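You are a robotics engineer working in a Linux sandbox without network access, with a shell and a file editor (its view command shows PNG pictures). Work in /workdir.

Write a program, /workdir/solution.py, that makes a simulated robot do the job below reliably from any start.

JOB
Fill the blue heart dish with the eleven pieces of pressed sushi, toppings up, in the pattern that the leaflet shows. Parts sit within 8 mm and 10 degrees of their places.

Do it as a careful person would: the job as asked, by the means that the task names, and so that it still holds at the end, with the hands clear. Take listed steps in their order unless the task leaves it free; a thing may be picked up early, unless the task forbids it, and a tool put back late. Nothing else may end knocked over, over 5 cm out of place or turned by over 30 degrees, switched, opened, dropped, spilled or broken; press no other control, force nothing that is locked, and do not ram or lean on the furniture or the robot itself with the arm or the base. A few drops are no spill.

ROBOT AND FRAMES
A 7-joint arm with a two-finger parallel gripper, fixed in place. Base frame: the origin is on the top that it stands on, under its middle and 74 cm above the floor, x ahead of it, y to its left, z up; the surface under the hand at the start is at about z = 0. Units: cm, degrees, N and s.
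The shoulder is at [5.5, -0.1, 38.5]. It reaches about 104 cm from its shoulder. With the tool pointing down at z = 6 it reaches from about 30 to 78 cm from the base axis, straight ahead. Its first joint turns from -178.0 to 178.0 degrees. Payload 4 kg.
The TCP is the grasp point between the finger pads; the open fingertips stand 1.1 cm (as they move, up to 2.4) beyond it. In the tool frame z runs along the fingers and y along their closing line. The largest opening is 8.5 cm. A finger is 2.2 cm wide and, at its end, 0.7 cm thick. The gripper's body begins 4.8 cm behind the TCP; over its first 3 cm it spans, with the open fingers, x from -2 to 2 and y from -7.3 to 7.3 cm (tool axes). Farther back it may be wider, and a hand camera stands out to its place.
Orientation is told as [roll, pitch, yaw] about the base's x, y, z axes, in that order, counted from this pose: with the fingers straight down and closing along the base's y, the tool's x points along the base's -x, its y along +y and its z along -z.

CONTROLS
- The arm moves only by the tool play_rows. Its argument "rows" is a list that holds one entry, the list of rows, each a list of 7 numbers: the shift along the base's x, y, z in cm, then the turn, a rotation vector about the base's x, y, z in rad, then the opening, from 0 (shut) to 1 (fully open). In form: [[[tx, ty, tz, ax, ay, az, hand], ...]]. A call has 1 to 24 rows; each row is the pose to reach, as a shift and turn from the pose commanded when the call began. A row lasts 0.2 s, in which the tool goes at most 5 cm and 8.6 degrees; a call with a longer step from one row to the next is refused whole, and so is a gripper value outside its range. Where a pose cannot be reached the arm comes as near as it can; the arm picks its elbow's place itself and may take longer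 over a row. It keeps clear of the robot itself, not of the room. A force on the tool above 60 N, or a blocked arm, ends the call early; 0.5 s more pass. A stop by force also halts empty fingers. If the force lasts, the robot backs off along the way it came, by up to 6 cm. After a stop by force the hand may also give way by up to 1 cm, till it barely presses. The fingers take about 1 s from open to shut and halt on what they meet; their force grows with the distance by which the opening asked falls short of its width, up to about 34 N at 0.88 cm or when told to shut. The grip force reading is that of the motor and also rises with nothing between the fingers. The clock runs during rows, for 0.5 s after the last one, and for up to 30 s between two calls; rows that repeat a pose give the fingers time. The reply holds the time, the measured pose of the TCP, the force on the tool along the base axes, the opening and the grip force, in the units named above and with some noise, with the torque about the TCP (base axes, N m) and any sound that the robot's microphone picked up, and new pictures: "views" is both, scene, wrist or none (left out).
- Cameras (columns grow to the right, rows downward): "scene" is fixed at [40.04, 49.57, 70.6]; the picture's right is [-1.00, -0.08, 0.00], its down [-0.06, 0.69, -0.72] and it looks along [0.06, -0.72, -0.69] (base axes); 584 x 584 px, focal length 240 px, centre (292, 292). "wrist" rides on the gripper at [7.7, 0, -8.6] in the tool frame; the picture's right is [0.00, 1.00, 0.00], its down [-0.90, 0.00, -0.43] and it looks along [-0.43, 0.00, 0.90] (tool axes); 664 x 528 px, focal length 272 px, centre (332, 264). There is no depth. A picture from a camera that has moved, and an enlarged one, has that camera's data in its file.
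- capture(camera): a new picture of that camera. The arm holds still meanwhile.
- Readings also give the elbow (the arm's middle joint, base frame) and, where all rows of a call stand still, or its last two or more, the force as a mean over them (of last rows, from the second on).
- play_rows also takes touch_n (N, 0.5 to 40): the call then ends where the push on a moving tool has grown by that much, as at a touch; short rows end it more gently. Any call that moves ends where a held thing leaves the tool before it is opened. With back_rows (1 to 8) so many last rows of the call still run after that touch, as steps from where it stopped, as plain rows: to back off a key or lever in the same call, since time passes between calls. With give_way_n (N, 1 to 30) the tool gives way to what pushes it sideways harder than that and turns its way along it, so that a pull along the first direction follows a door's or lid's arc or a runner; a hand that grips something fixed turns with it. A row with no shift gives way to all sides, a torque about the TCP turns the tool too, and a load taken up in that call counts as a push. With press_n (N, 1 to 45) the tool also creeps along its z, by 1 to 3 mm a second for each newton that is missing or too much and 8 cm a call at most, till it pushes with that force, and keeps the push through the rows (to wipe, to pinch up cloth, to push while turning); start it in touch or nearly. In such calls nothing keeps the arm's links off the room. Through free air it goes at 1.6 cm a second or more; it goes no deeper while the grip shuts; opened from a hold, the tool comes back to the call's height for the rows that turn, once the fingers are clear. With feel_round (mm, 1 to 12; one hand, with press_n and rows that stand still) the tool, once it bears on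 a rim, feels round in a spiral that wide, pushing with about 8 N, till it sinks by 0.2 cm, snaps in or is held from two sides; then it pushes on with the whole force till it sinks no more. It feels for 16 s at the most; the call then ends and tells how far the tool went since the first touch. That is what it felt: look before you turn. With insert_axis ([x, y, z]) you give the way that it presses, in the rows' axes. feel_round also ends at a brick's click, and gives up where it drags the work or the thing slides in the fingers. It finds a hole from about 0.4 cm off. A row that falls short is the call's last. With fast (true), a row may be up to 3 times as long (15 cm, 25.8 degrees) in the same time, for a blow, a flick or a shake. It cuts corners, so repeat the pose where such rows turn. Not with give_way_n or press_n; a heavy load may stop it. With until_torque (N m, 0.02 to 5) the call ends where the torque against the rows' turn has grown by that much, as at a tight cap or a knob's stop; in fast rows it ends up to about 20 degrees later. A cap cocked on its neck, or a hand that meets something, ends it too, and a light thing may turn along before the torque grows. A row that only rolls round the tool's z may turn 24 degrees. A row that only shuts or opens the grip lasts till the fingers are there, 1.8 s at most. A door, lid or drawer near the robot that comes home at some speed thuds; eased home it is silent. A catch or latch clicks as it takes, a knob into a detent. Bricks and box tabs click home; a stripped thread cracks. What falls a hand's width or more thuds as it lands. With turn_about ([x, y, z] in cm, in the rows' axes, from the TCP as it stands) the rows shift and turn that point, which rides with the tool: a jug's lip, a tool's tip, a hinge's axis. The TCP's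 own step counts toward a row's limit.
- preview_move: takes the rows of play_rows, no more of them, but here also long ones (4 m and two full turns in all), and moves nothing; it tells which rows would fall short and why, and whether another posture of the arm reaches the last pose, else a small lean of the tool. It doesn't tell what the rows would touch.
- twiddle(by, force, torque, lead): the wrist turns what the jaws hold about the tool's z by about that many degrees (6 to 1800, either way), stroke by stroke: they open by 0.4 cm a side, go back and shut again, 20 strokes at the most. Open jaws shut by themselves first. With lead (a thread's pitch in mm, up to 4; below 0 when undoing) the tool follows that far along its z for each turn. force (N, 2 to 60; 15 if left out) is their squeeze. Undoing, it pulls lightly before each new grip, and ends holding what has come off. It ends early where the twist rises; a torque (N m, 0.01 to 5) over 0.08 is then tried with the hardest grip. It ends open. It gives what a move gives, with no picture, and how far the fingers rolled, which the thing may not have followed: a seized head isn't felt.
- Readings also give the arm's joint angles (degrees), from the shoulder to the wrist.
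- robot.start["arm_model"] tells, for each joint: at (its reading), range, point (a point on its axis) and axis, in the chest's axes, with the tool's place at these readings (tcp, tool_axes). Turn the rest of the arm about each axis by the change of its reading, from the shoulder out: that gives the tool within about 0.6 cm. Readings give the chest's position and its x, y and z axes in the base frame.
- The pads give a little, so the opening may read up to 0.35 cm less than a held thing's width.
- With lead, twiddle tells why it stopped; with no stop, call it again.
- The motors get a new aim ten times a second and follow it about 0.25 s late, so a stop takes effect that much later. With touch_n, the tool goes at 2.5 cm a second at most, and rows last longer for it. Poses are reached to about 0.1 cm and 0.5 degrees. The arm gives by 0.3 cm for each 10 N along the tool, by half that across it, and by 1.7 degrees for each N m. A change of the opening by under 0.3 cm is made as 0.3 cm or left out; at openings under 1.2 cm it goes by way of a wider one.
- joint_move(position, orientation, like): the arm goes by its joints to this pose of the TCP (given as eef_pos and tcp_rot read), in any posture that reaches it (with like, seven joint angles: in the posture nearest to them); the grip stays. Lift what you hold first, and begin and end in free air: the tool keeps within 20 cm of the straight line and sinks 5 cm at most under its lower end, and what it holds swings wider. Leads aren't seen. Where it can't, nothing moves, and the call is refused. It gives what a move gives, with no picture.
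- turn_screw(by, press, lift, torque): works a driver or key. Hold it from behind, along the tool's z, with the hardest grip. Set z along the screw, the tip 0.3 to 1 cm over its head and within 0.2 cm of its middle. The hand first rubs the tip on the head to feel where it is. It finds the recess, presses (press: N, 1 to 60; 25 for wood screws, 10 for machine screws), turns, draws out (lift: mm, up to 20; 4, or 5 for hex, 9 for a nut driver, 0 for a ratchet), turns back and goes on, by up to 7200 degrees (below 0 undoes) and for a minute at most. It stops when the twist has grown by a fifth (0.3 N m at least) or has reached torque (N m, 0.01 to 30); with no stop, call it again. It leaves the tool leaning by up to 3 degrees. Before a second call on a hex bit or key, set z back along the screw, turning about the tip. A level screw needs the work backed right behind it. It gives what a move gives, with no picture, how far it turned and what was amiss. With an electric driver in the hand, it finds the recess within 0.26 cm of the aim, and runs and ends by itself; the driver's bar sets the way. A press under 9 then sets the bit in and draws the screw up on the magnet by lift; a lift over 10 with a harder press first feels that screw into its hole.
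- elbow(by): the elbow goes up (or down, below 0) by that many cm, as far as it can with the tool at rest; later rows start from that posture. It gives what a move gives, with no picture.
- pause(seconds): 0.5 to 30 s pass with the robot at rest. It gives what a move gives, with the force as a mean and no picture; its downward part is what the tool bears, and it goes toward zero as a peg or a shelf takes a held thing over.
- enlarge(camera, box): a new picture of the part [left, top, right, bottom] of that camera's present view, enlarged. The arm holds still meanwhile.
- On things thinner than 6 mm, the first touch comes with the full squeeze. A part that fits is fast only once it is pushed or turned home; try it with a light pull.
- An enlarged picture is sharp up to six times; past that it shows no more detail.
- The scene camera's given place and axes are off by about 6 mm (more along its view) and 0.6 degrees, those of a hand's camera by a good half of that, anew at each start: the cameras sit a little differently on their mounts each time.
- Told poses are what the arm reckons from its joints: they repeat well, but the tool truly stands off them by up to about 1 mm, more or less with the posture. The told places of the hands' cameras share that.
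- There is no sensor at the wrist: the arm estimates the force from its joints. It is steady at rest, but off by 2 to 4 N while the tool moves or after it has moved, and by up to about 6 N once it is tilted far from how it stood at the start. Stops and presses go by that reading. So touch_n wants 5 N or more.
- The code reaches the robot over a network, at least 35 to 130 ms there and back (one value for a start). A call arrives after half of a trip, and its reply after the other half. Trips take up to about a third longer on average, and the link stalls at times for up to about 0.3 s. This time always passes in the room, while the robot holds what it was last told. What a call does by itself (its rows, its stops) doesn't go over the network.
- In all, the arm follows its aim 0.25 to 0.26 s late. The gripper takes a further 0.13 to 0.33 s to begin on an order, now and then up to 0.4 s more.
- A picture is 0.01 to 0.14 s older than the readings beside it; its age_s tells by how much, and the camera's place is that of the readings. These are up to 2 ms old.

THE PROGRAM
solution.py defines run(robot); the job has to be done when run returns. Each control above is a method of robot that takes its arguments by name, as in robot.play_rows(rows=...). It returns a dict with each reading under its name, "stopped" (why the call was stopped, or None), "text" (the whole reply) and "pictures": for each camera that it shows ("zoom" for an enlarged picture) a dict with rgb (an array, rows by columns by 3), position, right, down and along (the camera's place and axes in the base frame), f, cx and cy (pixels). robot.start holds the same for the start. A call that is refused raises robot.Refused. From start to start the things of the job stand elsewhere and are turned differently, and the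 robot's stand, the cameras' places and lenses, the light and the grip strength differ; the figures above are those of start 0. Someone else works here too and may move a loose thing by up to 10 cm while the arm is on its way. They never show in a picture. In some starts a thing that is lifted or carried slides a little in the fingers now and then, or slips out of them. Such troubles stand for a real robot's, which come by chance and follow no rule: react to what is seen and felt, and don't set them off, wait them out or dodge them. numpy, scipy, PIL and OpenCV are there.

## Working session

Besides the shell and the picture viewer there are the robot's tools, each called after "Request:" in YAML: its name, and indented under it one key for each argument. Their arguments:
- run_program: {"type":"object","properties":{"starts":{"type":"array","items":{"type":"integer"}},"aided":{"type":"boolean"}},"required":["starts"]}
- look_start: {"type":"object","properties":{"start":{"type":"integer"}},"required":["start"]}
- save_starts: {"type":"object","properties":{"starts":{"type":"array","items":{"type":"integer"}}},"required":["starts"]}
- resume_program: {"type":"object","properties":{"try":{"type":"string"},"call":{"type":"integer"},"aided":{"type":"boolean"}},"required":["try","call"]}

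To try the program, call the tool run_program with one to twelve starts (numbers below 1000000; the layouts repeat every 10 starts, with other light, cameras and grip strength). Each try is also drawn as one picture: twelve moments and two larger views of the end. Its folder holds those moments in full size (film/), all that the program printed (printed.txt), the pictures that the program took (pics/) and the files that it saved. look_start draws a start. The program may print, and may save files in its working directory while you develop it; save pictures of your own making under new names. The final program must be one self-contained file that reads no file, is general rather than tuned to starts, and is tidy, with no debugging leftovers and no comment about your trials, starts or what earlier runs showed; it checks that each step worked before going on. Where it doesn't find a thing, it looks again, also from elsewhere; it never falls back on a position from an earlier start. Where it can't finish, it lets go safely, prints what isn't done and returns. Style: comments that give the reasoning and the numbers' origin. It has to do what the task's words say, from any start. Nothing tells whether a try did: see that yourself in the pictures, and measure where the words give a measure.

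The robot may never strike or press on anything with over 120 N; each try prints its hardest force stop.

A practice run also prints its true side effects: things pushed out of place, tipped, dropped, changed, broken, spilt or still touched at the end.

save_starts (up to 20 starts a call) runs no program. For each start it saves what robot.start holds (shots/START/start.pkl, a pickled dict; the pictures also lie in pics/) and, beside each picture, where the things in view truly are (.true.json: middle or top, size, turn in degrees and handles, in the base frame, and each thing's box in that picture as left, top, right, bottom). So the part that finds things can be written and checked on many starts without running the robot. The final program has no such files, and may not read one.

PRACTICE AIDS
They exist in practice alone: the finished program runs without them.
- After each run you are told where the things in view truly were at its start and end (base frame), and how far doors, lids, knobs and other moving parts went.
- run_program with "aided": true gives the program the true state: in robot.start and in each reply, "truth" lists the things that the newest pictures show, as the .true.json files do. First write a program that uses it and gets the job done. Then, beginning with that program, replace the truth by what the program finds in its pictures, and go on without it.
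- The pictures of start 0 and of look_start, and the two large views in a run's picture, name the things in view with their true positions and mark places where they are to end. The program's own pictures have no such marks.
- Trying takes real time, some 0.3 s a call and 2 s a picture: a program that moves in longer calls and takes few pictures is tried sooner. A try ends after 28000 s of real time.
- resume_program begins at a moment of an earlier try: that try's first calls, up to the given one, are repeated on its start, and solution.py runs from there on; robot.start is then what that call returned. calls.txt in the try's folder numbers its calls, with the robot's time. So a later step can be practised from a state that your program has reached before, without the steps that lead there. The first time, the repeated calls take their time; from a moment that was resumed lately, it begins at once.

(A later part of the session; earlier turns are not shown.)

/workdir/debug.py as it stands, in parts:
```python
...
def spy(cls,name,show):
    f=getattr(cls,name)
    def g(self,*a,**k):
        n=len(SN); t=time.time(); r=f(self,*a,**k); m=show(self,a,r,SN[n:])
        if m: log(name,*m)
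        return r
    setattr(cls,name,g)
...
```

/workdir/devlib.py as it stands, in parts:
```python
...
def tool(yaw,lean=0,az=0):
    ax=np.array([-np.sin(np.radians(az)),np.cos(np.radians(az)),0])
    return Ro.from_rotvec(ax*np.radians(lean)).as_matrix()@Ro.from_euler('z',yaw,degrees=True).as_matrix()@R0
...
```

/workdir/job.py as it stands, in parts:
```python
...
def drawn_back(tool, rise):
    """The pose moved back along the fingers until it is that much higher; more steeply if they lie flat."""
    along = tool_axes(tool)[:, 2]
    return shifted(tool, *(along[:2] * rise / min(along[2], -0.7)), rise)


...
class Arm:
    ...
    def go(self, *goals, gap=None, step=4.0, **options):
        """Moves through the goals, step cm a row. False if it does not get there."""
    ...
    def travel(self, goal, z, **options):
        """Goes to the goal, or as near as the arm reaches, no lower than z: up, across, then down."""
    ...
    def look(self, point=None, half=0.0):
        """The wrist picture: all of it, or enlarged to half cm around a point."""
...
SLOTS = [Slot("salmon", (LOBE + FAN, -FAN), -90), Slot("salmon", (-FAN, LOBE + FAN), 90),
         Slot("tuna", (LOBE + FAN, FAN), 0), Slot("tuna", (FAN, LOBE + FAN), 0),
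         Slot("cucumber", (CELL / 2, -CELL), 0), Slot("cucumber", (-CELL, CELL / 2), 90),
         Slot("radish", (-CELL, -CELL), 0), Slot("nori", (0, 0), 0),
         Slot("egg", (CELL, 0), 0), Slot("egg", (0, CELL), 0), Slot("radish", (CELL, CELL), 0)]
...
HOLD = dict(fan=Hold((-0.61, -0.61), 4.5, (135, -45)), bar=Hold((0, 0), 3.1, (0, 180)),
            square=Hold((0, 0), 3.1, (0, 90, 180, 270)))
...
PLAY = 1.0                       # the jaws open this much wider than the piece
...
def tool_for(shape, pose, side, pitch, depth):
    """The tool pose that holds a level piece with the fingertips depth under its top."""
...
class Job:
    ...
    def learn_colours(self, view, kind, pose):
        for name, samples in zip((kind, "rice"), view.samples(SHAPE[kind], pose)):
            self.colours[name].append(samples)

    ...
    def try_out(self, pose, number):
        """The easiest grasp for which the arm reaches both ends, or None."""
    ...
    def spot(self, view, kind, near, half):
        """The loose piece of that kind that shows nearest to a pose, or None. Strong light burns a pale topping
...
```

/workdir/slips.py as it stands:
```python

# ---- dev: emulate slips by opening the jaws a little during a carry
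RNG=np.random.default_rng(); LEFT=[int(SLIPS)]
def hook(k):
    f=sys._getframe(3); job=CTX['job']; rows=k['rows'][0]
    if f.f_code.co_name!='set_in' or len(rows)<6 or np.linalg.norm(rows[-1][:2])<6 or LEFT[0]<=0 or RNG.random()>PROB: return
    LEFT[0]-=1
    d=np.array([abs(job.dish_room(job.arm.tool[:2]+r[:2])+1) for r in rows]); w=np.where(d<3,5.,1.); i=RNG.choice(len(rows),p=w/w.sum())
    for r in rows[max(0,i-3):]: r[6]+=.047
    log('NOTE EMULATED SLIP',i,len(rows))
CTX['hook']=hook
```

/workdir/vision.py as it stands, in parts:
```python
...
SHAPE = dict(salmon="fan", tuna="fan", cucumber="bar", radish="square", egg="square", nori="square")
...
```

Request:
resume_program:
  try: "060_start500"
  call: 54
  aided: true

```text
start 500: the program ran to its end; ended at 90 s after 1 calls; force stops 0; side effects: mo salmon is still touched; picture: runs/063_start500/film.png
truly, at the start (base frame, cm): heart dish middle [31.1, -9.9, 1.1], turned -120.0 degrees; salmon sushi fan middle [51.5, -3.2, 1.6], turned -125.0 degrees; salmon sushi fan middle [7.8, -23.4, 1.6], turned -58.0 degrees; tuna sushi fan middle [10.5, -42.2, 1.6], turned -138.0 degrees; tuna sushi fan middle [47.8, 15.4, 1.6], turned -40.0 degrees; cucumber sushi bar middle [46.0, 3.5, 1.6], turned -131.0 degrees; cucumber sushi bar middle [1.1, -31.6, 1.6], turned -52.0 degrees; radish sushi square middle [58.8, 4.4, 1.6], turned -127.0 degrees; radish sushi square middle [18.2, -35.2, 1.6], turned -144.0 degrees; egg sushi square middle [40.1, 8.4, 1.6], turned -145.0 degrees; egg sushi square middle [12.5, -29.7, 1.6], turned -126.0 degrees; nori sushi square middle [53.5, 10.2, 1.6], turned -132.0 degrees; sushi heart leaflet middle [47.1, -32.4, 13.3], turned -136.0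 degrees; steel sushi tray middle [49.4, 6.4, 0.7], turned -135.0 degrees; napkin middle [61.3, 24.3, 2.3], its own corners [[60.8, 22.6, 0.1], [68.9, 19.0, 0.2], [58.5, 29.8, 5.3], [57.8, 34.1, 0.1]], 15% lying open
truly, at the end (base frame, cm): heart dish middle [31.1, -9.9, 1.1], turned -120.0 degrees; salmon sushi fan middle [30.0, -17.5, 2.0], turned -165.0 degrees; salmon sushi fan middle [10.8, -24.1, 1.4], turned -64.0 degrees; tuna sushi fan middle [10.5, -42.2, 1.6], turned -138.0 degrees; tuna sushi fan middle [47.8, 15.4, 1.6], turned -40.0 degrees; cucumber sushi bar middle [46.0, 3.5, 1.6], turned -131.0 degrees; cucumber sushi bar middle [1.1, -31.6, 1.6], turned -52.0 degrees; radish sushi square middle [58.8, 4.4, 1.6], turned -127.0 degrees; radish sushi square middle [18.2, -35.2, 1.6], turned -144.0 degrees; egg sushi square middle [40.1, 8.4, 1.6], turned -145.0 degrees; egg sushi square middle [12.5, -29.7, 1.6], turned -126.0 degrees; nori sushi square middle [53.5, 10.2, 1.6], turned -132.0 degrees; brown sushi tray middle [9.0, -32.6, 0.7], turned -138.0 degrees; sushi heart leaflet middle [47.1, -32.4, 13.3], turned -136.0 degrees
er_gap: 5.57
grasp_force: 0.3
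joint angles: [-91.3, 48.8, -2.9, 142.4, -8.8, -7.4, -4.7]
elbow: [4.69, -31.6, 66.2]
joints allow a turn about the tool's z of: [240.0, -270.0]
chest position: [0.02, -0.0, 38.47]
chest axes: [[1.0, 0.0, 0.0], [0.0, 1.0, 0.0], [0.0, 0.0, 1.0]]
stopped in row 3: the force on the tool changed by as much as was asked; the commanded pose now lies on the row's line, as far along as the tool got
stopped: stopped in row 3: the force on the tool changed by as much as was asked; the commanded pose now lies on the row's line, as far along as the tool got
[{'name': 'heart dish', 'centre': [31.1, -9.9, 1.1], 'size': [18.0, 16.8, 2.1], 'yaw': -120.0, 'tilt': 0, 'foot_top_z': [0.0, 2.1]}, {'name': 'salmon sushi fan', 'centre': [30.0, -17.5, 2.0], 'size': [4.7, 4.7, 2.3], 'yaw': -165.0, 'tilt': 0, 'foot_top_z': [0.8, 3.1]}, {'name': 'salmon sushi fan', 'centre': [10.8, -24.1, 1.4], 'size': [4.7, 4.7, 2.3], 'yaw': -64.0, 'tilt': 0, 'foot_top_z': [0.3, 2.6]}, {'name': 'tuna sushi fan', 'centre': [10.5, -42.2, 1.6], 'size': [4.7, 4.7, 2.3], 'yaw': -138.0, 'tilt': 0, 'foot_top_z': [0.4, 2.7]}, {'name': 'tuna sushi fan', 'centre': [47.8, 15.4, 1.6], 'size': [4.7, 4.7, 2.3], 'yaw': -40.0, 'tilt': 0, 'foot_top_z': [0.4, 2.7]}, {'name': 'cucumber sushi bar', 'centre': [46.0, 3.5, 1.6], 'size': [6.4, 3.1, 2.3], 'yaw': -131.0, 'tilt': 0, 'foot_top_z': [0.4, 2.7]}, {'name': 'cucumber sushi bar', 'centre': [1.1, -31.6, 1.6], 'size': [6.4, 3.1, 2.3], 'yaw': -52.0, 'tilt': 0, 'foot_top_z': [0.4, 2.7]}, {'name': 'radish sushi square', 'centre': [58.8, 4.4, 1.6], 'size': [3.1, 3.1, 2.3], 'yaw': -127.0, 'tilt': 0, 'foot_top_z': [0.4, 2.7]}, {'name': 'radish sushi square', 'centre': [18.2, -35.2, 1.6], 'size': [3.1, 3.1, 2.3], 'yaw': -144.0, 'tilt': 0, 'foot_top_z': [0.4, 2.7]}, {'name': 'egg sushi square',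 'centre': [40.1, 8.4, 1.6], 'size': [3.1, 3.1, 2.3], 'yaw': -145.0, 'tilt': 0, 'foot_top_z': [0.4, 2.7]}, {'name': 'egg sushi square', 'centre': [12.5, -29.7, 1.6], 'size': [3.1, 3.1, 2.3], 'yaw': -126.0, 'tilt': 0, 'foot_top_z': [0.4, 2.7]}, {'name': 'nori sushi square', 'centre': [53.5, 10.2, 1.6], 'size': [3.1, 3.1, 2.3], 'yaw': -132.0, 'tilt': 0, 'foot_top_z': [0.4, 2.7]}, {'name': 'brown sushi tray', 'centre': [9.0, -32.6, 0.7], 'size': [23.0, 28.0, 1.3], 'yaw': -138.0, 'tilt': 0, 'foot_top_z': [0.0, 1.3]}, {'name': 'sushi heart leaflet', 'centre': [47.1, -32.4, 13.3], 'size': [42.0, 19.3, 26.5], 'yaw': -136.0, 'tilt': 0, 'foot_top_z': [0.0, 26.5]}]
```

```bash
cd /workdir && cp solution_060.py solution.py && cmp solution.py solution_060.py && ls runs | tail -4
```

```text
060_start509
061_start502
062_start502
063_start500
```

```bash
cd /workdir && head -8 runs/061_start502/printed.txt | cut -c1-200; head -6 runs/063_start500/printed.txt | cut -c1-200; cat build.sh; ls -ld --time-style=full-iso runs/059_start411 runs/060_start50*; grep -n "def close_in" -A45 job.py; grep -n "self.pick(" -B3 -A3 job.py; grep -n "def go" -A42 job.py; grep -n "^PLAY\|^HOLD\|^SQUEEZE\|^SURE\|^CARRY" -A1 job.py
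```

```text
t: 109.2
eef_pos: [15.62, -15.75, 4.76]
tcp_rot: [0.1, -15.8, 77.5]
wrist_force: [0.0, -0.8, 0.6]
torque: [0.03, 0.07, 0.0]
finger_gap: 5.55
grasp_force: 0.4
joint angles: [-79.2, 51.5, -9.4, 142.5, -61.1, 0.5, 31.1]
t: 90.0
eef_pos: [7.06, -23.41, 4.56]
tcp_rot: [-0.1, -4.0, 77.3]
wrist_force: [-1.4, 0.9, 1.7]
torque: [-0.07, -0.34, -0.11]
finger_gap: 5.57
cd /workdir
if [ "$1" = dev ]; then cat vision.py job.py debug.py > solution.py
elif [ "$1" = slips ]; then (cat vision.py job.py debug.py; echo "SLIPS=$2; PROB=$3"; cat slips.py) > solution.py
elif [ "$1" = tumble ]; then (cat vision.py job.py debug.py; echo "PLAN=$2"; cat tumble.py) > solution.py
else cat vision.py job.py | grep -v 'self\.dbg' > solution.py; fi
python3 -c "import ast;ast.parse(open('solution.py').read())"
drwxr-xr-x 4 agent agent 4096 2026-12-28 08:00:03.639187750 +0000 runs/059_start411
drwxr-xr-x 4 agent agent 4096 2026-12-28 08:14:51.155218338 +0000 runs/060_start500
drwxr-xr-x 4 agent agent 4096 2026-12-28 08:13:53.815216362 +0000 runs/060_start501
drwxr-xr-x 4 agent agent 4096 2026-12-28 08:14:56.811218533 +0000 runs/060_start502
drwxr-xr-x 4 agent agent 4096 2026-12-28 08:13:43.711216014 +0000 runs/060_start503
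drwxr-xr-x 4 agent agent 4096 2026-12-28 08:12:55.183214341 +0000 runs/060_start504
drwxr-xr-x 4 agent agent 4096 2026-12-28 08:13:41.475215937 +0000 runs/060_start505
drwxr-xr-x 4 agent agent 4096 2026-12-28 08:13:30.195531634 +0000 runs/060_start506
drwxr-xr-x 4 agent agent 4096 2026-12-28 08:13:02.715214601 +0000 runs/060_start507
drwxr-xr-x 4 agent agent 4096 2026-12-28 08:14:26.903217502 +0000 runs/060_start508
drwxr-xr-x 4 agent agent 4096 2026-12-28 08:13:14.559215009 +0000 runs/060_start509
598:    def close_in(self, number, pose):
599-        """Comes to rest just over a piece. Someone may be moving it, so it has to show at the same
600-        place from further up and from there. Returns its pose and the grasp, or None."""
601-        arm, kind = self.arm, SLOTS[number].kind
602-        shape = SHAPE[kind]
603-        for _ in range(6):
604-            self.trail[kind] = [pose[:2]]
605-            grasp = self.try_out(pose, number)
606-            if grasp is None:
607-                return None
608-            arm.travel(drawn_back(tool_for(shape, pose, *grasp[1:4]), 11), 12, gap=HOLD[shape].width + PLAY)
609-            before, pose = pose, self.spot(arm.look(), kind, pose, 10.5)
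610-            if pose is None:
611-                return None
612-            if np.linalg.norm(pose[:2] - before[:2]) > 0.7 or abs(pose[3] - before[3]) > 12:
613-                continue
614-            arm.go(drawn_back(tool_for(shape, pose, *grasp[1:4]), 4))
615-            view = arm.look(pose[:3], 5)
616-            closer = self.spot(view, kind, pose, 2)
617-            if closer is not None and np.linalg.norm(closer[:2] - pose[:2]) < 0.4:
618-                self.learn_colours(view, kind, closer)
619-                return closer, grasp
620-        return None
621-
622-    def pick(self, shape, tool, width, rise, spare):
623-        """Goes down from rise over a pose, or to within spare of it, and closes until the motor feels the piece."""
624-        arm = self.arm
625-        if not arm.go(drawn_back(tool, rise), step=2):
626-            return False
627-        if not arm.go(tool, step=1, touch_n=8):          # a tray's rim, say
628-            arm.go(drawn_back(arm.tool, 0.4), step=1)
629-        if np.linalg.norm(arm.tool[:3] - tool[:3]) < spare:
630-            for squeeze in np.arange(SQUEEZE[shape], 0.41, 0.05):        # a piece may be dented, and so narrower
631-                arm.go(arm.tool, gap=width - squeeze)
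632-                if arm.feels():
633-                    self.home, arm.lost_at = arm.tool, []
634-                    return True
635-                arm.go(arm.tool, gap=width + PLAY)       # the jaws make no steps under 0.3
636-        arm.go(drawn_back(arm.tool, rise), step=2)
637-        return False
638-
639-    # -- setting it in
640-
641-    def in_hand(self, view, kind, expected, side):
642-        """The held piece's pose, or None. The pads keep it centred and narrow it by up to 0.3; it
643-        mainly slides down, and may turn."""
726-            return
727-        pose, grasp = found
728-        tool = tool_for(shape, pose, *grasp[1:4])
729:        if self.pick(shape, tool, HOLD[shape].width, grasp.depth + 0.5, grasp.depth - 0.6) \
730-                and self.set_in(number, grasp, grasp.depth - (self.arm.tool[2] - tool[2])):
731-            aslant = self.arm.look(self.slot_pose(number)[:3], 5)
732-            self.inspect([*self.filled, number])
--
856-            return False
857-        self.trail[kind] = [pose[:2]]
858-        arm.travel(ways[0], 14, gap=width + PLAY)
859:        if self.pick(SHAPE[kind], grip, width, 3, 0.5):
860-            self.trail[kind] = list(np.linspace(roll[-1][:2], pose[:2], 3))
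861-            arm.go(shifted(arm.tool, 0, 0, 1.5), step=0.8)
862-            if arm.go(*ways[2:4], step=3):
124:    def go(self, *goals, gap=None, step=4.0, **options):
125-        """Moves through the goals, step cm a row. False if it does not get there."""
126-        self.gap = self.gap if gap is None else gap
127-        goals, stops = list(goals), 0
128-        while goals and stops < 6:
129-            path = self.path(goals, step, 8.4)
130-            self.reply = self.robot.play_rows(rows=self.rows(path, self.gap), **options)
131-            stopped = self.reply["stopped"]
132-            if not stopped and np.linalg.norm(self.reply["eef_pos"] - path[-1][0][:3]) < 0.5:
133-                self.tool, goals = path[-1][0], goals[path[-1][1]:]
134-                self.mind_elbow()
135-                continue
136-            self.take_measured_pose()
137-            # With so light a grip a reported loss may be none; the next picture decides.
138-            if "left the tool" in str(stopped):
139-                self.lost_at = [self.tool[:2]]
140-            elif stopped:
141-                return False
142-            reached = min(path, key=lambda p: np.linalg.norm(p[0] - self.tool))[1]
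143-            goals, stops = goals[min(reached, len(goals) - 1):], stops + 1
144-            if not stopped and self.tool[2] > 6:         # fell short at the robot's own stand: go round it
145-                goals.insert(0, shifted(self.tool, *(1.5 * unit(azimuth(self.tool))), 0))
146-        return not goals
147-
148-    def travel(self, goal, z, **options):
149-        """Goes to the goal, or as near as the arm reaches, no lower than z: up, across, then down."""
150-        z = max(z, min(self.tool[2], goal[2]))
151-        ways = [at_height(self.tool, z)] * int(self.tool[2] < z) + [at_height(goal, z)] * int(goal[2] < z)
152-        for _ in range(2):
153-            if self.go(*ways, goal, **options) or not self.reply["stopped"]:
154-                return
155-            ways = [upright(self.tool, z + 3), at_height(goal, z + 3)]
156-        raise GiveUp(f"the arm is stopped on its way ({self.reply['stopped']})")
157-
158-    def feels(self):
159-        """Whether the jaws press on something, by three readings of the motor's force, which is noisy."""
160-        replies = [self.reply] + [self.robot.pause(seconds=0.5) for _ in range(2)]
161-        return np.median([reply["grasp_force"] for reply in replies]) > FELT
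162-
163-    def look(self, point=None, half=0.0):
164-        """The wrist picture: all of it, or enlarged to half cm around a point."""
165-        if point is None:
166-            return View(self.robot.capture(camera="wrist")["pictures"]["wrist"], self.mount, self.white, self.gap)
205:HOLD = dict(fan=Hold((-0.61, -0.61), 4.5, (135, -45)), bar=Hold((0, 0), 3.1, (0, 180)),
206-            square=Hold((0, 0), 3.1, (0, 90, 180, 270)))
--
215:SQUEEZE = dict(fan=0.15, bar=0.15, square=0.1)
216:PLAY = 1.0                       # the jaws open this much wider than the piece
217:CARRY_TIPS = TOP_Z + HEIGHT + 0.3        # even a piece hanging from the very tips clears the others
218-# Points of the gripper's body, of its wider base and of the camera, in the tool frame.
--
309:SURE = 0.7                       # the support of a true outline; chance edges give less
310-
```

```bash
cd /workdir && cp job.py job_v11.py && python3 - <<'EOF'
s=open('job.py').read()
old=s[s.index("    def close_in(self, number, pose):"):s.index("        if not arm.go(tool, step=1, touch_n=8):          # a tray's rim, say")]
new='''    def look_again(self, kind, pose):
        """A loose piece's pose from close by, or None if it is not where it was."""
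        view = self.arm.look(pose[:3], 5)
        found = self.spot(view, kind, pose, 2)
        self.dbg("again", kind, None if found is None else np.round(found[:4] - pose[:4], 2))
        if found is None or np.linalg.norm(found[:2] - pose[:2]) > 0.4:
            return None
        self.learn_colours(view, kind, found)
        return found

    def close_in(self, number, pose):
        """Comes to rest with the tips just over a piece. Someone may be moving it, so it has to show at the
        same place from further up, from close by, and from there. Returns its pose and the grasp, or None."""
        arm, kind = self.arm, SLOTS[number].kind
        shape = SHAPE[kind]
        for attempt in range(6):
            self.trail[kind] = [pose[:2]]
            grasp = self.try_out(pose, number)
            if grasp is None:
                return None
            arm.travel(drawn_back(tool_for(shape, pose, *grasp[1:4]), 11), 12, gap=HOLD[shape].width + PLAY)
            before, pose = pose, self.spot(arm.look(), kind, pose, 10.5)
            if pose is None:
                return None
            if np.linalg.norm(pose[:2] - before[:2]) > 0.7 or abs(pose[3] - before[3]) > 12:
                continue
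            arm.go(drawn_back(tool_for(shape, pose, *grasp[1:4]), 4))
            closer = self.look_again(kind, pose)
            if closer is None:
                continue
            if not arm.go(drawn_back(tool_for(shape, closer, *grasp[1:4]), grasp.depth + 0.5), step=2):
                return None
            # A tip that comes down on a piece may dent it. Only if the fingers keep hiding it must touch decide.
            if attempt > 2 or self.look_again(kind, closer) is not None:
                return closer, grasp
        return None

    def pick(self, shape, tool, width, spare):
        """Goes down to a pose, or to within spare of it, and closes until the motor feels the piece."""
        arm, above = self.arm, self.arm.tool
'''
s=s.replace(old,new)
s=s.replace('''        arm.go(drawn_back(arm.tool, rise), step=2)
        return False

    # -- setting it in''','''        arm.go(above, step=2)
        return False

    # -- setting it in''')
s=s.replace("if self.pick(shape, tool, HOLD[shape].width, grasp.depth + 0.5, grasp.depth - 0.6) \\","if self.pick(shape, tool, HOLD[shape].width, grasp.depth - 0.6) \\")
s=s.replace("        if self.pick(SHAPE[kind], grip, width, 3, 0.5):","        if arm.go(drawn_back(grip, 3), step=2) and self.pick(SHAPE[kind], grip, width, 0.5):")
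open('job.py','w').write(s)
EOF
diff job_v11.py job.py; grep -n "self.tool\b *=\|self.tool\[.*\] *[-+]*=[^=]\|self.tool, " job.py; grep -n "def dbg" -A12 debug.py job.py; cat debug.py | head -70; grep -n "def shifted" -A6 job.py vision.py; grep -n "def drawn_back" -A6 job.py
```

```text
597a598,607
>     def look_again(self, kind, pose):
>         """A loose piece's pose from close by, or None if it is not where it was."""
>         view = self.arm.look(pose[:3], 5)
>         found = self.spot(view, kind, pose, 2)
>         self.dbg("again", kind, None if found is None else np.round(found[:4] - pose[:4], 2))
>         if found is None or np.linalg.norm(found[:2] - pose[:2]) > 0.4:
>             return None
>         self.learn_colours(view, kind, found)
>         return found
> 
599,600c609,610
<         """Comes to rest just over a piece. Someone may be moving it, so it has to show at the same
<         place from further up and from there. Returns its pose and the grasp, or None."""
---
>         """Comes to rest with the tips just over a piece. Someone may be moving it, so it has to show at the
>         same place from further up, from close by, and from there. Returns its pose and the grasp, or None."""
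603c613
<         for _ in range(6):
---
>         for attempt in range(6):
615,618c625,631
<             view = arm.look(pose[:3], 5)
<             closer = self.spot(view, kind, pose, 2)
<             if closer is not None and np.linalg.norm(closer[:2] - pose[:2]) < 0.4:
<                 self.learn_colours(view, kind, closer)
---
>             closer = self.look_again(kind, pose)
>             if closer is None:
>                 continue
>             if not arm.go(drawn_back(tool_for(shape, closer, *grasp[1:4]), grasp.depth + 0.5), step=2):
>                 return None
>             # A tip that comes down on a piece may dent it. Only if the fingers keep hiding it must touch decide.
>             if attempt > 2 or self.look_again(kind, closer) is not None:
622,626c635,637
<     def pick(self, shape, tool, width, rise, spare):
<         """Goes down from rise over a pose, or to within spare of it, and closes until the motor feels the piece."""
<         arm = self.arm
<         if not arm.go(drawn_back(tool, rise), step=2):
<             return False
---
>     def pick(self, shape, tool, width, spare):
>         """Goes down to a pose, or to within spare of it, and closes until the motor feels the piece."""
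>         arm, above = self.arm, self.arm.tool
636c647
<         arm.go(drawn_back(arm.tool, rise), step=2)
---
>         arm.go(above, step=2)
729c740
<         if self.pick(shape, tool, HOLD[shape].width, grasp.depth + 0.5, grasp.depth - 0.6) \
---
>         if self.pick(shape, tool, HOLD[shape].width, grasp.depth - 0.6) \
859c870
<         if self.pick(SHAPE[kind], grip, width, 3, 0.5):
---
>         if arm.go(drawn_back(grip, 3), step=2) and self.pick(SHAPE[kind], grip, width, 0.5):
73:        self.tool = np.array([0, 0, 0, azimuth(robot.start["eef_pos"]) + robot.start["joint angles"][6], 0, 0])
79:        self.tool = np.array([*self.reply["eef_pos"], self.tool[3] + wrap(heading - self.tool[3]), pitch, roll])
133:                self.tool, goals = path[-1][0], goals[path[-1][1]:]
145:                goals.insert(0, shifted(self.tool, *(1.5 * unit(azimuth(self.tool))), 0))
151:        ways = [at_height(self.tool, z)] * int(self.tool[2] < z) + [at_height(goal, z)] * int(goal[2] < z)
155:            ways = [upright(self.tool, z + 3), at_height(goal, z + 3)]


# ---- dev logging
import sys,time,traceback,json
TJ=open('truth.jsonl','w')
np.set_printoptions(precision=2,suppress=True,linewidth=220)
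LOG=open('log.txt','w'); CTX={'n':0,'truth':None,'t':0,'job':None}
def log(*a): print('%5.1f #%d'%(CTX['t'],CTX['n']),*a,file=LOG,flush=True)
class Spy:
    def __init__(s,r):
        s.r=r; s.start=r.start; s.Refused=r.Refused
        if 'wrist' not in (r.start.get('pictures') or {}) or 'eef_pos' not in r.start:
            s.start={**r.pause(seconds=.5),'pictures':r.capture(camera='wrist')['pictures']}; print('{"n":0,"tag":"","gap":8.5,"truth":null}',file=TJ)
    def __getattr__(s,n):
        def f(**k):
            if n=='play_rows' and CTX.get('hook'): CTX['hook'](k)
            r=getattr(s.r,n)(**k); CTX['n']+=1; CTX['t']=r.get('t',CTX['t'])
            if n in('elbow','joint_move'): log('  '+n,CTX.get('j'),'->',np.array(r['joint angles']).round())
            if isinstance(r,dict) and 'joint angles' in r:
                CTX['j']=np.array(r['joint angles']).round(); CTX['jm']=np.maximum(CTX.get('jm',0),abs(CTX['j']))
            if r.get('truth'): CTX['truth']=r['truth']
            if r.get('pictures'):
                c=list(r['pictures'].values())[0]
                print(json.dumps(dict(n=CTX['n'],tag=sys._getframe(2).f_code.co_name,pos=list(map(float,c['position'])),eef=list(map(float,r.get('eef_pos',[]))),gap=float(CTX['job'].arm.gap),truth=r.get('truth')),default=lambda o:np.asarray(o).tolist()),file=TJ,flush=True)
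            if r.get('stopped'): log('  STOP',str(r['stopped'])[:70],r.get('eef_pos'),r.get('finger_gap'),r.get('grasp_force'))
            return r
        return f
def tru(p):
    T=[t for t in CTX['truth'] or [] if 'sushi' in t['name'] and t['name'].split()[0] in SHAPE]
    if not T or p is None: return ''
    t=min(T,key=lambda t:np.linalg.norm(np.array([*t['centre'][:2],t['foot_top_z'][1]])-p[:3]))
    return 'err %s tilt %d'%(np.array([*(p[:2]-t['centre'][:2]),p[2]-t['foot_top_z'][1],wrap(p[3]-t['yaw'],90)]),t['tilt'])
_snap=snap; SN=[]
def snap(*a,**k):
    r=_snap(*a,**k); SN.append((a[2],*r)); return r
_fm=fit_mount
def fit_mount(*a):
    r=_fm(*a); log('mount',r[0],r[1],'%.3f'%r[2],np.array([s[2] for s in SN[-5:]])); return r
def spy(cls,name,show):
    f=getattr(cls,name)
    def g(self,*a,**k):
        n=len(SN); t=time.time(); r=f(self,*a,**k); m=show(self,a,r,SN[n:])
        if m: log(name,*m)
        return r
    setattr(cls,name,g)
spy(Job,'find_dish',lambda s,a,r,sn:(s.dish[:4],len(r),np.array([x[2] for x in sn])))
spy(Job,'survey',lambda s,a,r,sn:({k:[p[:3].round(1).tolist() for p in v] for k,v in s.loose.items()},s.leaflet))
def insp(s,a,r,sn):
    new=[k for k in s.filled if k not in CTX.get('old',{})]; old=CTX.get('old',{}); CTX['old']=dict(s.filled)
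    out=['q',' '.join('%d'%(100*x[2]) for x in sn)]
    for k in new:
        aim=CTX.get('aim',(None,None)); d=s.filled[k]-(aim[1] if aim[0]==k else flat(SLOTS[k].xy,TOP_Z,SLOTS[k].yaw))
        out+=['NEW',k,np.array([*d[:2],wrap(d[3],90)]),tru(in_dish(s.dish,s.filled[k]))]
    for k in a[0]:
        if k not in s.filled: out+=['GONE',k]
        elif k in old and np.linalg.norm((old[k]-s.filled[k])[:2])>.15: out+=['shift',k,(s.filled[k]-old[k])[:2]]
    return out
spy(Job,'inspect',insp)
spy(Job,'fill',lambda s,a,r,sn:('NOTE failure %d'%s.failures if s.failures else '','last q%.2f'%sn[-1][2] if sn else ''))
spy(Job,'hunt',lambda s,a,r,sn:('NOTE',a[0],r[0],'tilt %d'%tilt(r[0]),['%.2f'%x[2] for x in sn]))
spy(Job,'relay',lambda s,a,r,sn:('NOTE done',a[0],r) if r else ('NOTE',a[0],'NO WAY'))
spy(Job,'nudge',lambda s,a,r,sn:('NOTE',a[0],r,s.trail[a[0]],s.arm.tool))
spy(Job,'measure_neighbours',lambda s,a,r,sn:('NOTE',[tru(x[1]) for x in sn],['%.2f'%x[2] for x in sn]) if sn else None)
_lc=locate
def locate(v,m,shape,c):
    r=_lc(v,m,shape,c); mid=place(np.array([[0,0,-1.15]]),r[0])[0]
    T=[t for t in CTX['truth'] or [] if t['name'].split()[0] in SHAPE]
    t=min(T,key=lambda t:np.linalg.norm(t['centre']-mid)) if T else None
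    log('NOTE locate',c,'merit %.2f tilt %d'%(r[1],tilt(r[0])),*((t['name'][:6],t['centre'],'err',mid-t['centre'],'tilt',t['tilt']) if t else ())); return r
_pk=Job.pick
job.py:30:def shifted(tool, x, y, z):
job.py-31-    return tool + [x, y, z, 0, 0, 0]
job.py-32-
job.py-33-
job.py-34-def at_height(tool, z):
job.py-35-    return shifted(tool, 0, 0, z - tool[2])
job.py-36-
48:def drawn_back(tool, rise):
49-    """The pose moved back along the fingers until it is that much higher; more steeply if they lie flat."""
50-    along = tool_axes(tool)[:, 2]
51-    return shifted(tool, *(along[:2] * rise / min(along[2], -0.7)), rise)
52-
53-
54-def within(xy, centre, radius):
```

```bash
cd /workdir && sed -n '70,140p' debug.py; grep -n "pick" slips.py tumble.py
```

```text
_pk=Job.pick
def pk(s,sh,tool,w,*a):
    r=_pk(s,sh,tool,w,*a); log('pick' if sys._getframe(1).f_code.co_name=='fill' else 'NOTE relay pick',r if r else 'None',tool,'gap %.2f -> %.2f %.1f N'%(s.arm.gap,s.arm.reply['finger_gap'],s.arm.reply['grasp_force'])); return r
Job.pick=pk
_sd=Job.set_down
def sd(s,*a):
    if s.home is not None: log('NOTE set_down',s.home)
    _sd(s,*a)
Job.set_down=sd
spy(Job,'spot',lambda s,a,r,sn:(a[1],a[3],'NONE',np.array([x[2] for x in sn])) if r is None else None if a[3]>3 and np.linalg.norm((r-a[2])[:2])<.3 and sn[-1][2]>.8 else (a[1],'d',(r-a[2])[:3],'q%.2f'%sn[-1][2],tru(r)))
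spy(Job,'close_in',lambda s,a,r,sn:(a[0],None) if r is None else (a[0],r[0][:4],np.array(r[1])))
def ih(s,a,r,sn):
    d=max(sn,key=lambda x:x[2])[1]-a[2]; h=s.arm.tool[3]
    return ('LOST' if r is None else '',np.array([*turn(d[:2],-h),d[2],d[3],turn(d[4:],-h)[1]]),'q',np.array([x[2] for x in sn]),tru(r))
spy(Job,'in_hand',ih)
spy(Job,'dish_under_hand',lambda s,a,r,sn:('MOVED' if r is None else '',(sn[-1][1]-sn[-1][0])[[0,1,3]],'q%.2f'%sn[-1][2]))
_rs=rice_share
def rice_share(*a):
    r=_rs(*a); CTX['rs']=r; return r
_ws=Edges.weakest_side
def ws(s,p):
    r=_ws(s,p); CTX.setdefault('ws',[]).append(r); return r
Edges.weakest_side=ws
def isd(s,a,r,sn):
    w=CTX.pop('ws',[1]); return ('' if r else 'NOTE NOT DOWN','q%.2f rice %.2f'%(sn[-1][2],CTX.pop('rs',-1)),'weak',np.sort(w)[:3])
spy(Job,'is_down',isd)
_bp=best_place
def best_place(n,f):
    r=_bp(n,f); CTX['aim']=(n,r.copy()); return r
_init=Job.__init__
def init(s,r): CTX['job']=s; _init(s,r)
Job.__init__=init
def verdict():
    T=CTX['truth']
    D=[t for t in T or [] if t['name']=='heart dish']
    if not D: return
    d=D[0]; o=np.array(d['centre'][:2])-(7.68-4.95*2**.5)*unit(d['yaw']+90); dish=flat(o,2.1,d['yaw']+45); out=[]; bad=0
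    for k,sl in enumerate(SLOTS):
        p=in_dish(dish,flat(sl.xy,TOP_Z,sl.yaw)); C=[t for t in T if t['name'].startswith(sl.kind)]
        if not C: out.append('%d:none'%k); bad+=1; continue
        t=min(C,key=lambda t:np.linalg.norm(t['centre'][:2]-p[:2])); e=np.linalg.norm(t['centre'][:2]-p[:2]); a=wrap(t['yaw']-p[3],PERIOD[SHAPE[sl.kind]])
        b=e>.7 or abs(a)>8 or t['tilt']>5 or abs(t['foot_top_z'][1]-3.1)>.25; bad+=b
        out.append('%s%.1f/%d'%('BAD%d(tilt%d z%.1f) '%(k,t['tilt'],t['foot_top_z'][1]) if b else '',10*e,a))
    log('VERDICT','FAIL' if bad else 'ok',' '.join(out))
_rec=Job.recover
def rec(s):
    if CTX['t']-CTX.setdefault('t0',CTX['t'])>600: raise GiveUp('dev time cap')
    _rec(s)
Job.recover=rec
_run=run
def run(robot):
    t=time.time()
    try: _run(Spy(robot))
    except Exception: log(traceback.format_exc()); raise
    verdict(); log('real %.0f s'%(time.time()-t),CTX['jm'])
```

```bash
cd /workdir && sed -i '/self\.dbg("again"/d' job.py && cat >> debug.py <<'EOF'
spy(Job,'look_again',lambda s,a,r,sn:(a[0],'z %.1f'%s.arm.tool[2],'NOTE REJECT' if r is None else (r-a[1])[:4],'q',np.array([x[2] for x in sn])))
EOF
bash build.sh dev && awk 'length>120' job.py vision.py | wc -l
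```

```text
0
```

Request:
run_program:
  starts: [500,502,409,308,133,200]
  aided: true

```text
start 500: the program ran to its end; ended at 335 s after 303 calls; force stops 0; side effects: none; picture: runs/064_start500/film.png
truly, at the start (base frame, cm): heart dish middle [31.1, -9.9, 1.1], turned -120.0 degrees; salmon sushi fan middle [51.5, -3.2, 1.6], turned -125.0 degrees; salmon sushi fan middle [7.8, -23.4, 1.6], turned -58.0 degrees; tuna sushi fan middle [10.5, -42.2, 1.6], turned -138.0 degrees; tuna sushi fan middle [47.8, 15.4, 1.6], turned -40.0 degrees; cucumber sushi bar middle [46.0, 3.5, 1.6], turned -131.0 degrees; cucumber sushi bar middle [1.1, -31.6, 1.6], turned -52.0 degrees; radish sushi square middle [58.8, 4.4, 1.6], turned -127.0 degrees; radish sushi square middle [18.2, -35.2, 1.6], turned -144.0 degrees; egg sushi square middle [40.1, 8.4, 1.6], turned -145.0 degrees; egg sushi square middle [12.5, -29.7, 1.6], turned -126.0 degrees; nori sushi square middle [53.5, 10.2, 1.6], turned -132.0 degrees; sushi heart leaflet middle [47.1, -32.4, 13.3], turned -136.0 degrees; steel sushi tray middle [49.4, 6.4, 0.7], turned -135.0 degrees; napkin middle [61.3, 24.3, 2.3], its own corners [[60.8, 22.6, 0.1], [68.9, 19.0, 0.2], [58.5, 29.8, 5.3], [57.8, 34.1, 0.1]], 15% lying open
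truly, at the end (base frame, cm): heart dish middle [31.0, -9.9, 1.1], turned -120.0 degrees; salmon sushi fan middle [30.1, -17.5, 2.0], turned -164.0 degrees; salmon sushi fan middle [36.8, -5.0, 2.0], turned 21.0 degrees; tuna sushi fan middle [38.4, -9.9, 2.0], turned -75.0 degrees; tuna sushi fan middle [35.0, -16.1, 2.0], turned -74.0 degrees; cucumber sushi bar middle [31.1, -6.1, 2.0], turned -164.0 degrees; cucumber sushi bar middle [27.6, -12.2, 2.0], turned -75.0 degrees; radish sushi square middle [26.4, -7.2, 2.0], turned -75.0 degrees; radish sushi square middle [34.5, -12.0, 2.0], turned -74.0 degrees; egg sushi square middle [31.2, -12.8, 2.0], turned -167.0 degrees; egg sushi square middle [33.6, -8.8, 2.0], turned -75.0 degrees; nori sushi square middle [30.5, -9.6, 2.0], turned -165.0 degrees; sushi heart leaflet middle [47.1, -32.4, 13.3], turned -136.0 degrees; brown sushi tray middle [9.0, -32.6, 0.7], turned -138.0 degrees; steel sushi tray middle [49.4, 6.4, 0.7], turned -135.0 degrees
All eleven pieces are in place.

start 502: the program ran to its end; ended at 339 s after 300 calls; force stops 0; side effects: none; picture: runs/064_start502/film.png
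truly, at the start (base frame, cm): heart dish middle [33.8, -6.7, 1.1], turned -128.0 degrees; salmon sushi fan middle [58.1, 4.0, 1.6], turned -123.0 degrees; salmon sushi fan middle [16.6, -15.1, 1.6], turned -57.0 degrees; tuna sushi fan middle [19.4, -34.0, 1.6], turned -137.0 degrees; tuna sushi fan middle [53.7, 22.4, 1.6], turned -38.0 degrees; cucumber sushi bar middle [52.4, 10.4, 1.6], turned -129.0 degrees; cucumber sushi bar middle [9.9, -23.4, 1.6], turned -51.0 degrees; radish sushi square middle [65.1, 11.9, 1.6], turned -125.0 degrees; radish sushi square middle [27.0, -26.9, 1.6], turned -143.0 degrees; egg sushi square middle [46.3, 15.1, 1.6], turned -143.0 degrees; egg sushi square middle [21.3, -21.5, 1.6], turned -125.0 degrees; nori sushi square middle [59.5, 17.4, 1.6], turned -130.0 degrees; sushi heart leaflet middle [57.6, -21.4, 13.3], turned -134.0 degrees; brown sushi tray middle [17.8, -24.3, 0.7], turned -137.0 degrees
truly, at the end (base frame, cm): heart dish middle [33.8, -6.7, 1.1], turned -128.0 degrees; salmon sushi fan middle [31.8, -14.2, 2.0], turned -171.0 degrees; salmon sushi fan middle [40.3, -2.8, 2.0], turned 7.0 degrees; tuna sushi fan middle [40.9, -7.8, 2.0], turned -82.0 degrees; tuna sushi fan middle [36.8, -13.3, 2.0], turned -81.0 degrees; cucumber sushi bar middle [34.6, -2.7, 2.0], turned -173.0 degrees; cucumber sushi bar middle [30.1, -8.5, 2.0], turned -83.0 degrees; radish sushi square middle [29.6, -3.5, 2.0], turned -173.0 degrees; radish sushi square middle [36.9, -9.3, 2.0], turned -82.0 degrees; egg sushi square middle [36.6, -5.9, 2.0], turned -173.0 degrees; egg sushi square middle [33.5, -9.6, 2.0], turned -82.0 degrees; nori sushi square middle [33.3, -6.3, 2.0], turned -172.0 degrees; brown sushi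 tray middle [17.8, -24.3, 0.7], turned -137.0 degrees; sushi heart leaflet middle [57.6, -21.4, 13.3], turned -134.0 degrees; steel sushi tray middle [55.7, 13.5, 0.7], turned -133.0 degrees
All eleven pieces are in place.

start 409: the program ran to its end; ended at 357 s after 297 calls; force stops 0; side effects: none; picture: runs/064_start409/film.png
truly, at the start (base frame, cm): heart dish middle [37.2, -5.1, 1.1], turned -130.0 degrees; salmon sushi fan middle [56.3, 4.3, 1.6], turned -130.0 degrees; salmon sushi fan middle [14.8, -15.5, 1.6], turned -56.0 degrees; tuna sushi fan middle [18.0, -34.2, 1.6], turned -136.0 degrees; tuna sushi fan middle [54.2, 23.1, 1.6], turned -45.0 degrees; cucumber sushi bar middle [51.4, 11.3, 1.6], turned -136.0 degrees; cucumber sushi bar middle [8.3, -23.9, 1.6], turned -50.0 degrees; radish sushi square middle [64.2, 11.3, 1.6], turned -132.0 degrees; radish sushi square middle [25.5, -27.1, 1.6], turned -142.0 degrees; egg sushi square middle [45.9, 16.8, 1.6], turned -150.0 degrees; egg sushi square middle [19.7, -21.7, 1.6], turned -124.0 degrees; nori sushi square middle [59.4, 17.4, 1.6], turned -137.0 degrees; sushi heart leaflet middle [55.6, -23.5, 13.3], turned -136.0 degrees; brown sushi tray middle [16.2, -24.6, 0.7], turned -136.0 degrees
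truly, at the end (base frame, cm): heart dish middle [37.2, -5.1, 1.1], turned -130.0 degrees; salmon sushi fan middle [35.0, -12.5, 2.0], turned -173.0 degrees; salmon sushi fan middle [43.8, -1.4, 2.0], turned 6.0 degrees; tuna sushi fan middle [39.9, -11.9, 2.0], turned -84.0 degrees; tuna sushi fan middle [44.5, -6.5, 2.0], turned -84.0 degrees; cucumber sushi bar middle [38.1, -1.2, 2.0], turned -175.0 degrees; cucumber sushi bar middle [33.6, -6.7, 2.0], turned -84.0 degrees; radish sushi square middle [40.4, -7.7, 2.0], turned -175.0 degrees; radish sushi square middle [33.0, -1.6, 2.0], turned -85.0 degrees; egg sushi square middle [40.0, -4.3, 2.0], turned -175.0 degrees; egg sushi square middle [37.1, -8.0, 2.0], turned -86.0 degrees; nori sushi square middle [36.8, -4.6, 2.0], turned -174.0 degrees; sushi heart leaflet middle [55.6, -23.5, 13.3], turned -136.0 degrees; brown sushi tray middle [16.2, -24.6, 0.7], turned -136.0 degrees; steel sushi tray middle [55.0, 14.0, 0.7], turned -140.0 degrees
All eleven pieces are in place.

start 308: the program ran to its end; ended at 366 s after 316 calls; force stops 0; side effects: none; picture: runs/064_start308/film.png
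truly, at the start (base frame, cm): heart dish middle [35.8, -5.2, 1.1], turned -163.0 degrees; salmon sushi fan middle [55.9, 4.1, 1.6], turned -127.0 degrees; salmon sushi fan middle [15.7, -16.3, 1.6], turned -57.0 degrees; tuna sushi fan middle [18.7, -35.1, 1.6], turned -137.0 degrees; tuna sushi fan middle [52.8, 22.7, 1.6], turned -42.0 degrees; cucumber sushi bar middle [50.6, 10.9, 1.6], turned -133.0 degrees; cucumber sushi bar middle [9.1, -24.7, 1.6], turned -51.0 degrees; radish sushi square middle [63.4, 11.4, 1.6], turned -129.0 degrees; radish sushi square middle [26.3, -28.0, 1.6], turned -143.0 degrees; egg sushi square middle [44.9, 16.0, 1.6], turned -147.0 degrees; egg sushi square middle [20.5, -22.6, 1.6], turned -125.0 degrees; nori sushi square middle [58.3, 17.3, 1.6], turned -134.0 degrees; sushi heart leaflet middle [59.0, -21.7, 13.3], turned -135.0 degrees
truly, at the end (base frame, cm): heart dish middle [35.8, -5.2, 1.1], turned -163.0 degrees; salmon sushi fan middle [29.9, -10.1, 2.0], turned 153.0 degrees; salmon sushi fan middle [43.2, -5.7, 2.0], turned -27.0 degrees; tuna sushi fan middle [34.3, -12.3, 2.0], turned -118.0 degrees; tuna sushi fan middle [41.2, -10.2, 2.0], turned -116.0 degrees; cucumber sushi bar middle [31.9, -4.6, 2.0], turned -118.0 degrees; cucumber sushi bar middle [38.6, -2.4, 2.0], turned -28.0 degrees; radish sushi square middle [37.1, -9.1, 2.0], turned 153.0 degrees; radish sushi square middle [34.3, -0.1, 2.0], turned -121.0 degrees; egg sushi square middle [38.5, -6.0, 2.0], turned 152.0 degrees; egg sushi square middle [34.0, -7.6, 2.0], turned -116.0 degrees; nori sushi square middle [35.6, -4.6, 2.0], turned 153.0 degrees; brown sushi tray middle [17.0, -25.5, 0.7], turned -137.0 degrees; sushi heart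 leaflet middle [59.0, -21.7, 13.3], turned -135.0 degrees; steel sushi tray middle [54.1, 13.7, 0.7], turned -137.0 degrees
All eleven pieces are in place.

start 133: the program ran to its end; ended at 363 s after 299 calls; force stops 0; side effects: none; picture: runs/064_start133/film.png
truly, at the start (base frame, cm): heart dish middle [34.4, -5.0, 1.1], turned -141.0 degrees; salmon sushi fan middle [55.7, 4.5, 1.6], turned -130.0 degrees; salmon sushi fan middle [14.3, -16.1, 1.6], turned -54.0 degrees; tuna sushi fan middle [18.2, -34.7, 1.6], turned -134.0 degrees; tuna sushi fan middle [53.7, 23.3, 1.6], turned -45.0 degrees; cucumber sushi bar middle [50.8, 11.6, 1.6], turned -136.0 degrees; cucumber sushi bar middle [8.1, -24.7, 1.6], turned -48.0 degrees; radish sushi square middle [63.6, 11.5, 1.6], turned -132.0 degrees; radish sushi square middle [25.4, -27.3, 1.6], turned -140.0 degrees; egg sushi square middle [45.4, 17.0, 1.6], turned -150.0 degrees; egg sushi square middle [19.4, -22.1, 1.6], turned -122.0 degrees; nori sushi square middle [58.8, 17.7, 1.6], turned -137.0 degrees; sushi heart leaflet middle [58.6, -20.4, 13.3], turned -136.0 degrees; brown sushi tray middle [16.1, -25.2, 0.7], turned -134.0 degrees
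truly, at the end (base frame, cm): heart dish middle [34.4, -5.0, 1.1], turned -141.0 degrees; salmon sushi fan middle [30.8, -11.7, 2.0], turned 175.0 degrees; salmon sushi fan middle [41.6, -2.7, 2.0], turned -5.0 degrees; tuna sushi fan middle [35.7, -12.2, 2.0], turned -96.0 degrees; tuna sushi fan middle [41.2, -7.6, 2.0], turned -96.0 degrees; cucumber sushi bar middle [36.0, -1.2, 2.0], turned 174.0 degrees; cucumber sushi bar middle [30.4, -5.9, 2.0], turned -96.0 degrees; radish sushi square middle [31.1, -0.8, 2.0], turned 174.0 degrees; radish sushi square middle [37.0, -8.2, 2.0], turned -95.0 degrees; egg sushi square middle [33.6, -7.8, 2.0], turned 174.0 degrees; egg sushi square middle [37.2, -4.8, 2.0], turned -96.0 degrees; nori sushi square middle [34.0, -4.5, 2.0], turned 174.0 degrees; brown sushi tray middle [16.1, -25.2, 0.7], turned -134.0 degrees; sushi heart leaflet middle [58.6, -20.4, 13.3], turned -136.0 degrees; steel sushi tray middle [54.5, 14.3, 0.7], turned -140.0 degrees
All eleven pieces are in place.

start 200: the program ran to its end; ended at 642 s after 430 calls; force stops 0; side effects: none; picture: runs/064_start200/film.png
truly, at the start (base frame, cm): heart dish middle [31.1, -9.9, 1.1], turned -120.0 degrees; salmon sushi fan middle [51.5, -3.2, 1.6], turned -125.0 degrees; salmon sushi fan middle [7.8, -23.4, 1.6], turned -58.0 degrees; tuna sushi fan middle [10.5, -42.2, 1.6], turned -138.0 degrees; tuna sushi fan middle [47.8, 15.4, 1.6], turned -40.0 degrees; cucumber sushi bar middle [46.0, 3.5, 1.6], turned -131.0 degrees; cucumber sushi bar middle [1.1, -31.6, 1.6], turned -52.0 degrees; radish sushi square middle [58.8, 4.4, 1.6], turned -127.0 degrees; radish sushi square middle [18.2, -35.2, 1.6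], turned -144.0 degrees; egg sushi square middle [40.1, 8.4, 1.6], turned -145.0 degrees; egg sushi square middle [12.5, -29.7, 1.6], turned -126.0 degrees; nori sushi square middle [53.5, 10.2, 1.6], turned -132.0 degrees; steel sushi tray middle [49.4, 6.4, 0.7], turned -135.0 degrees; napkin middle [61.3, 24.3, 2.3], its own corners [[60.8, 22.6, 0.1], [68.9, 19.0, 0.2], [58.5, 29.8, 5.3], [57.8, 34.1, 0.1]], 15% lying open; sushi heart leaflet middle [47.1, -32.4, 13.3], turned -136.0 degrees
truly, at the end (base frame, cm): heart dish middle [31.1, -9.9, 1.1], turned -120.0 degrees; salmon sushi fan middle [30.1, -17.6, 2.0], turned -164.0 degrees; salmon sushi fan middle [36.9, -5.2, 2.0], turned 15.0 degrees; tuna sushi fan middle [38.3, -9.9, 2.0], turned -74.0 degrees; tuna sushi fan middle [34.9, -16.1, 2.0], turned -72.0 degrees; cucumber sushi bar middle [31.3, -5.9, 2.0], turned -165.0 degrees; cucumber sushi bar middle [27.7, -12.2, 2.0], turned -75.0 degrees; radish sushi square middle [34.4, -11.8, 2.0], turned -75.0 degrees; radish sushi square middle [26.4, -7.2, 2.0], turned -75.0 degrees; egg sushi square middle [31.2, -12.8, 2.0], turned -164.0 degrees; egg sushi square middle [33.6, -8.7, 2.0], turned -75.0 degrees; nori sushi square middle [30.4, -9.6, 2.0], turned -165.0 degrees; steel sushi tray middle [49.4, 6.4, 0.7], turned -135.0 degrees; sushi heart leaflet middle [47.1, -32.4, 13.3], turned -136.0 degrees; brown sushi tray middle [9.0, -32.6, 0.7], turned -138.0 degrees; napkin middle [61.3, 24.3, 2.3], its own corners [[60.8, 22.6, 0.1], [68.9, 19.0, 0.2], [58.5, 29.8, 5.3], [57.8, 34.1, 0.1]], 15% lying open
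All eleven pieces are in place.
```

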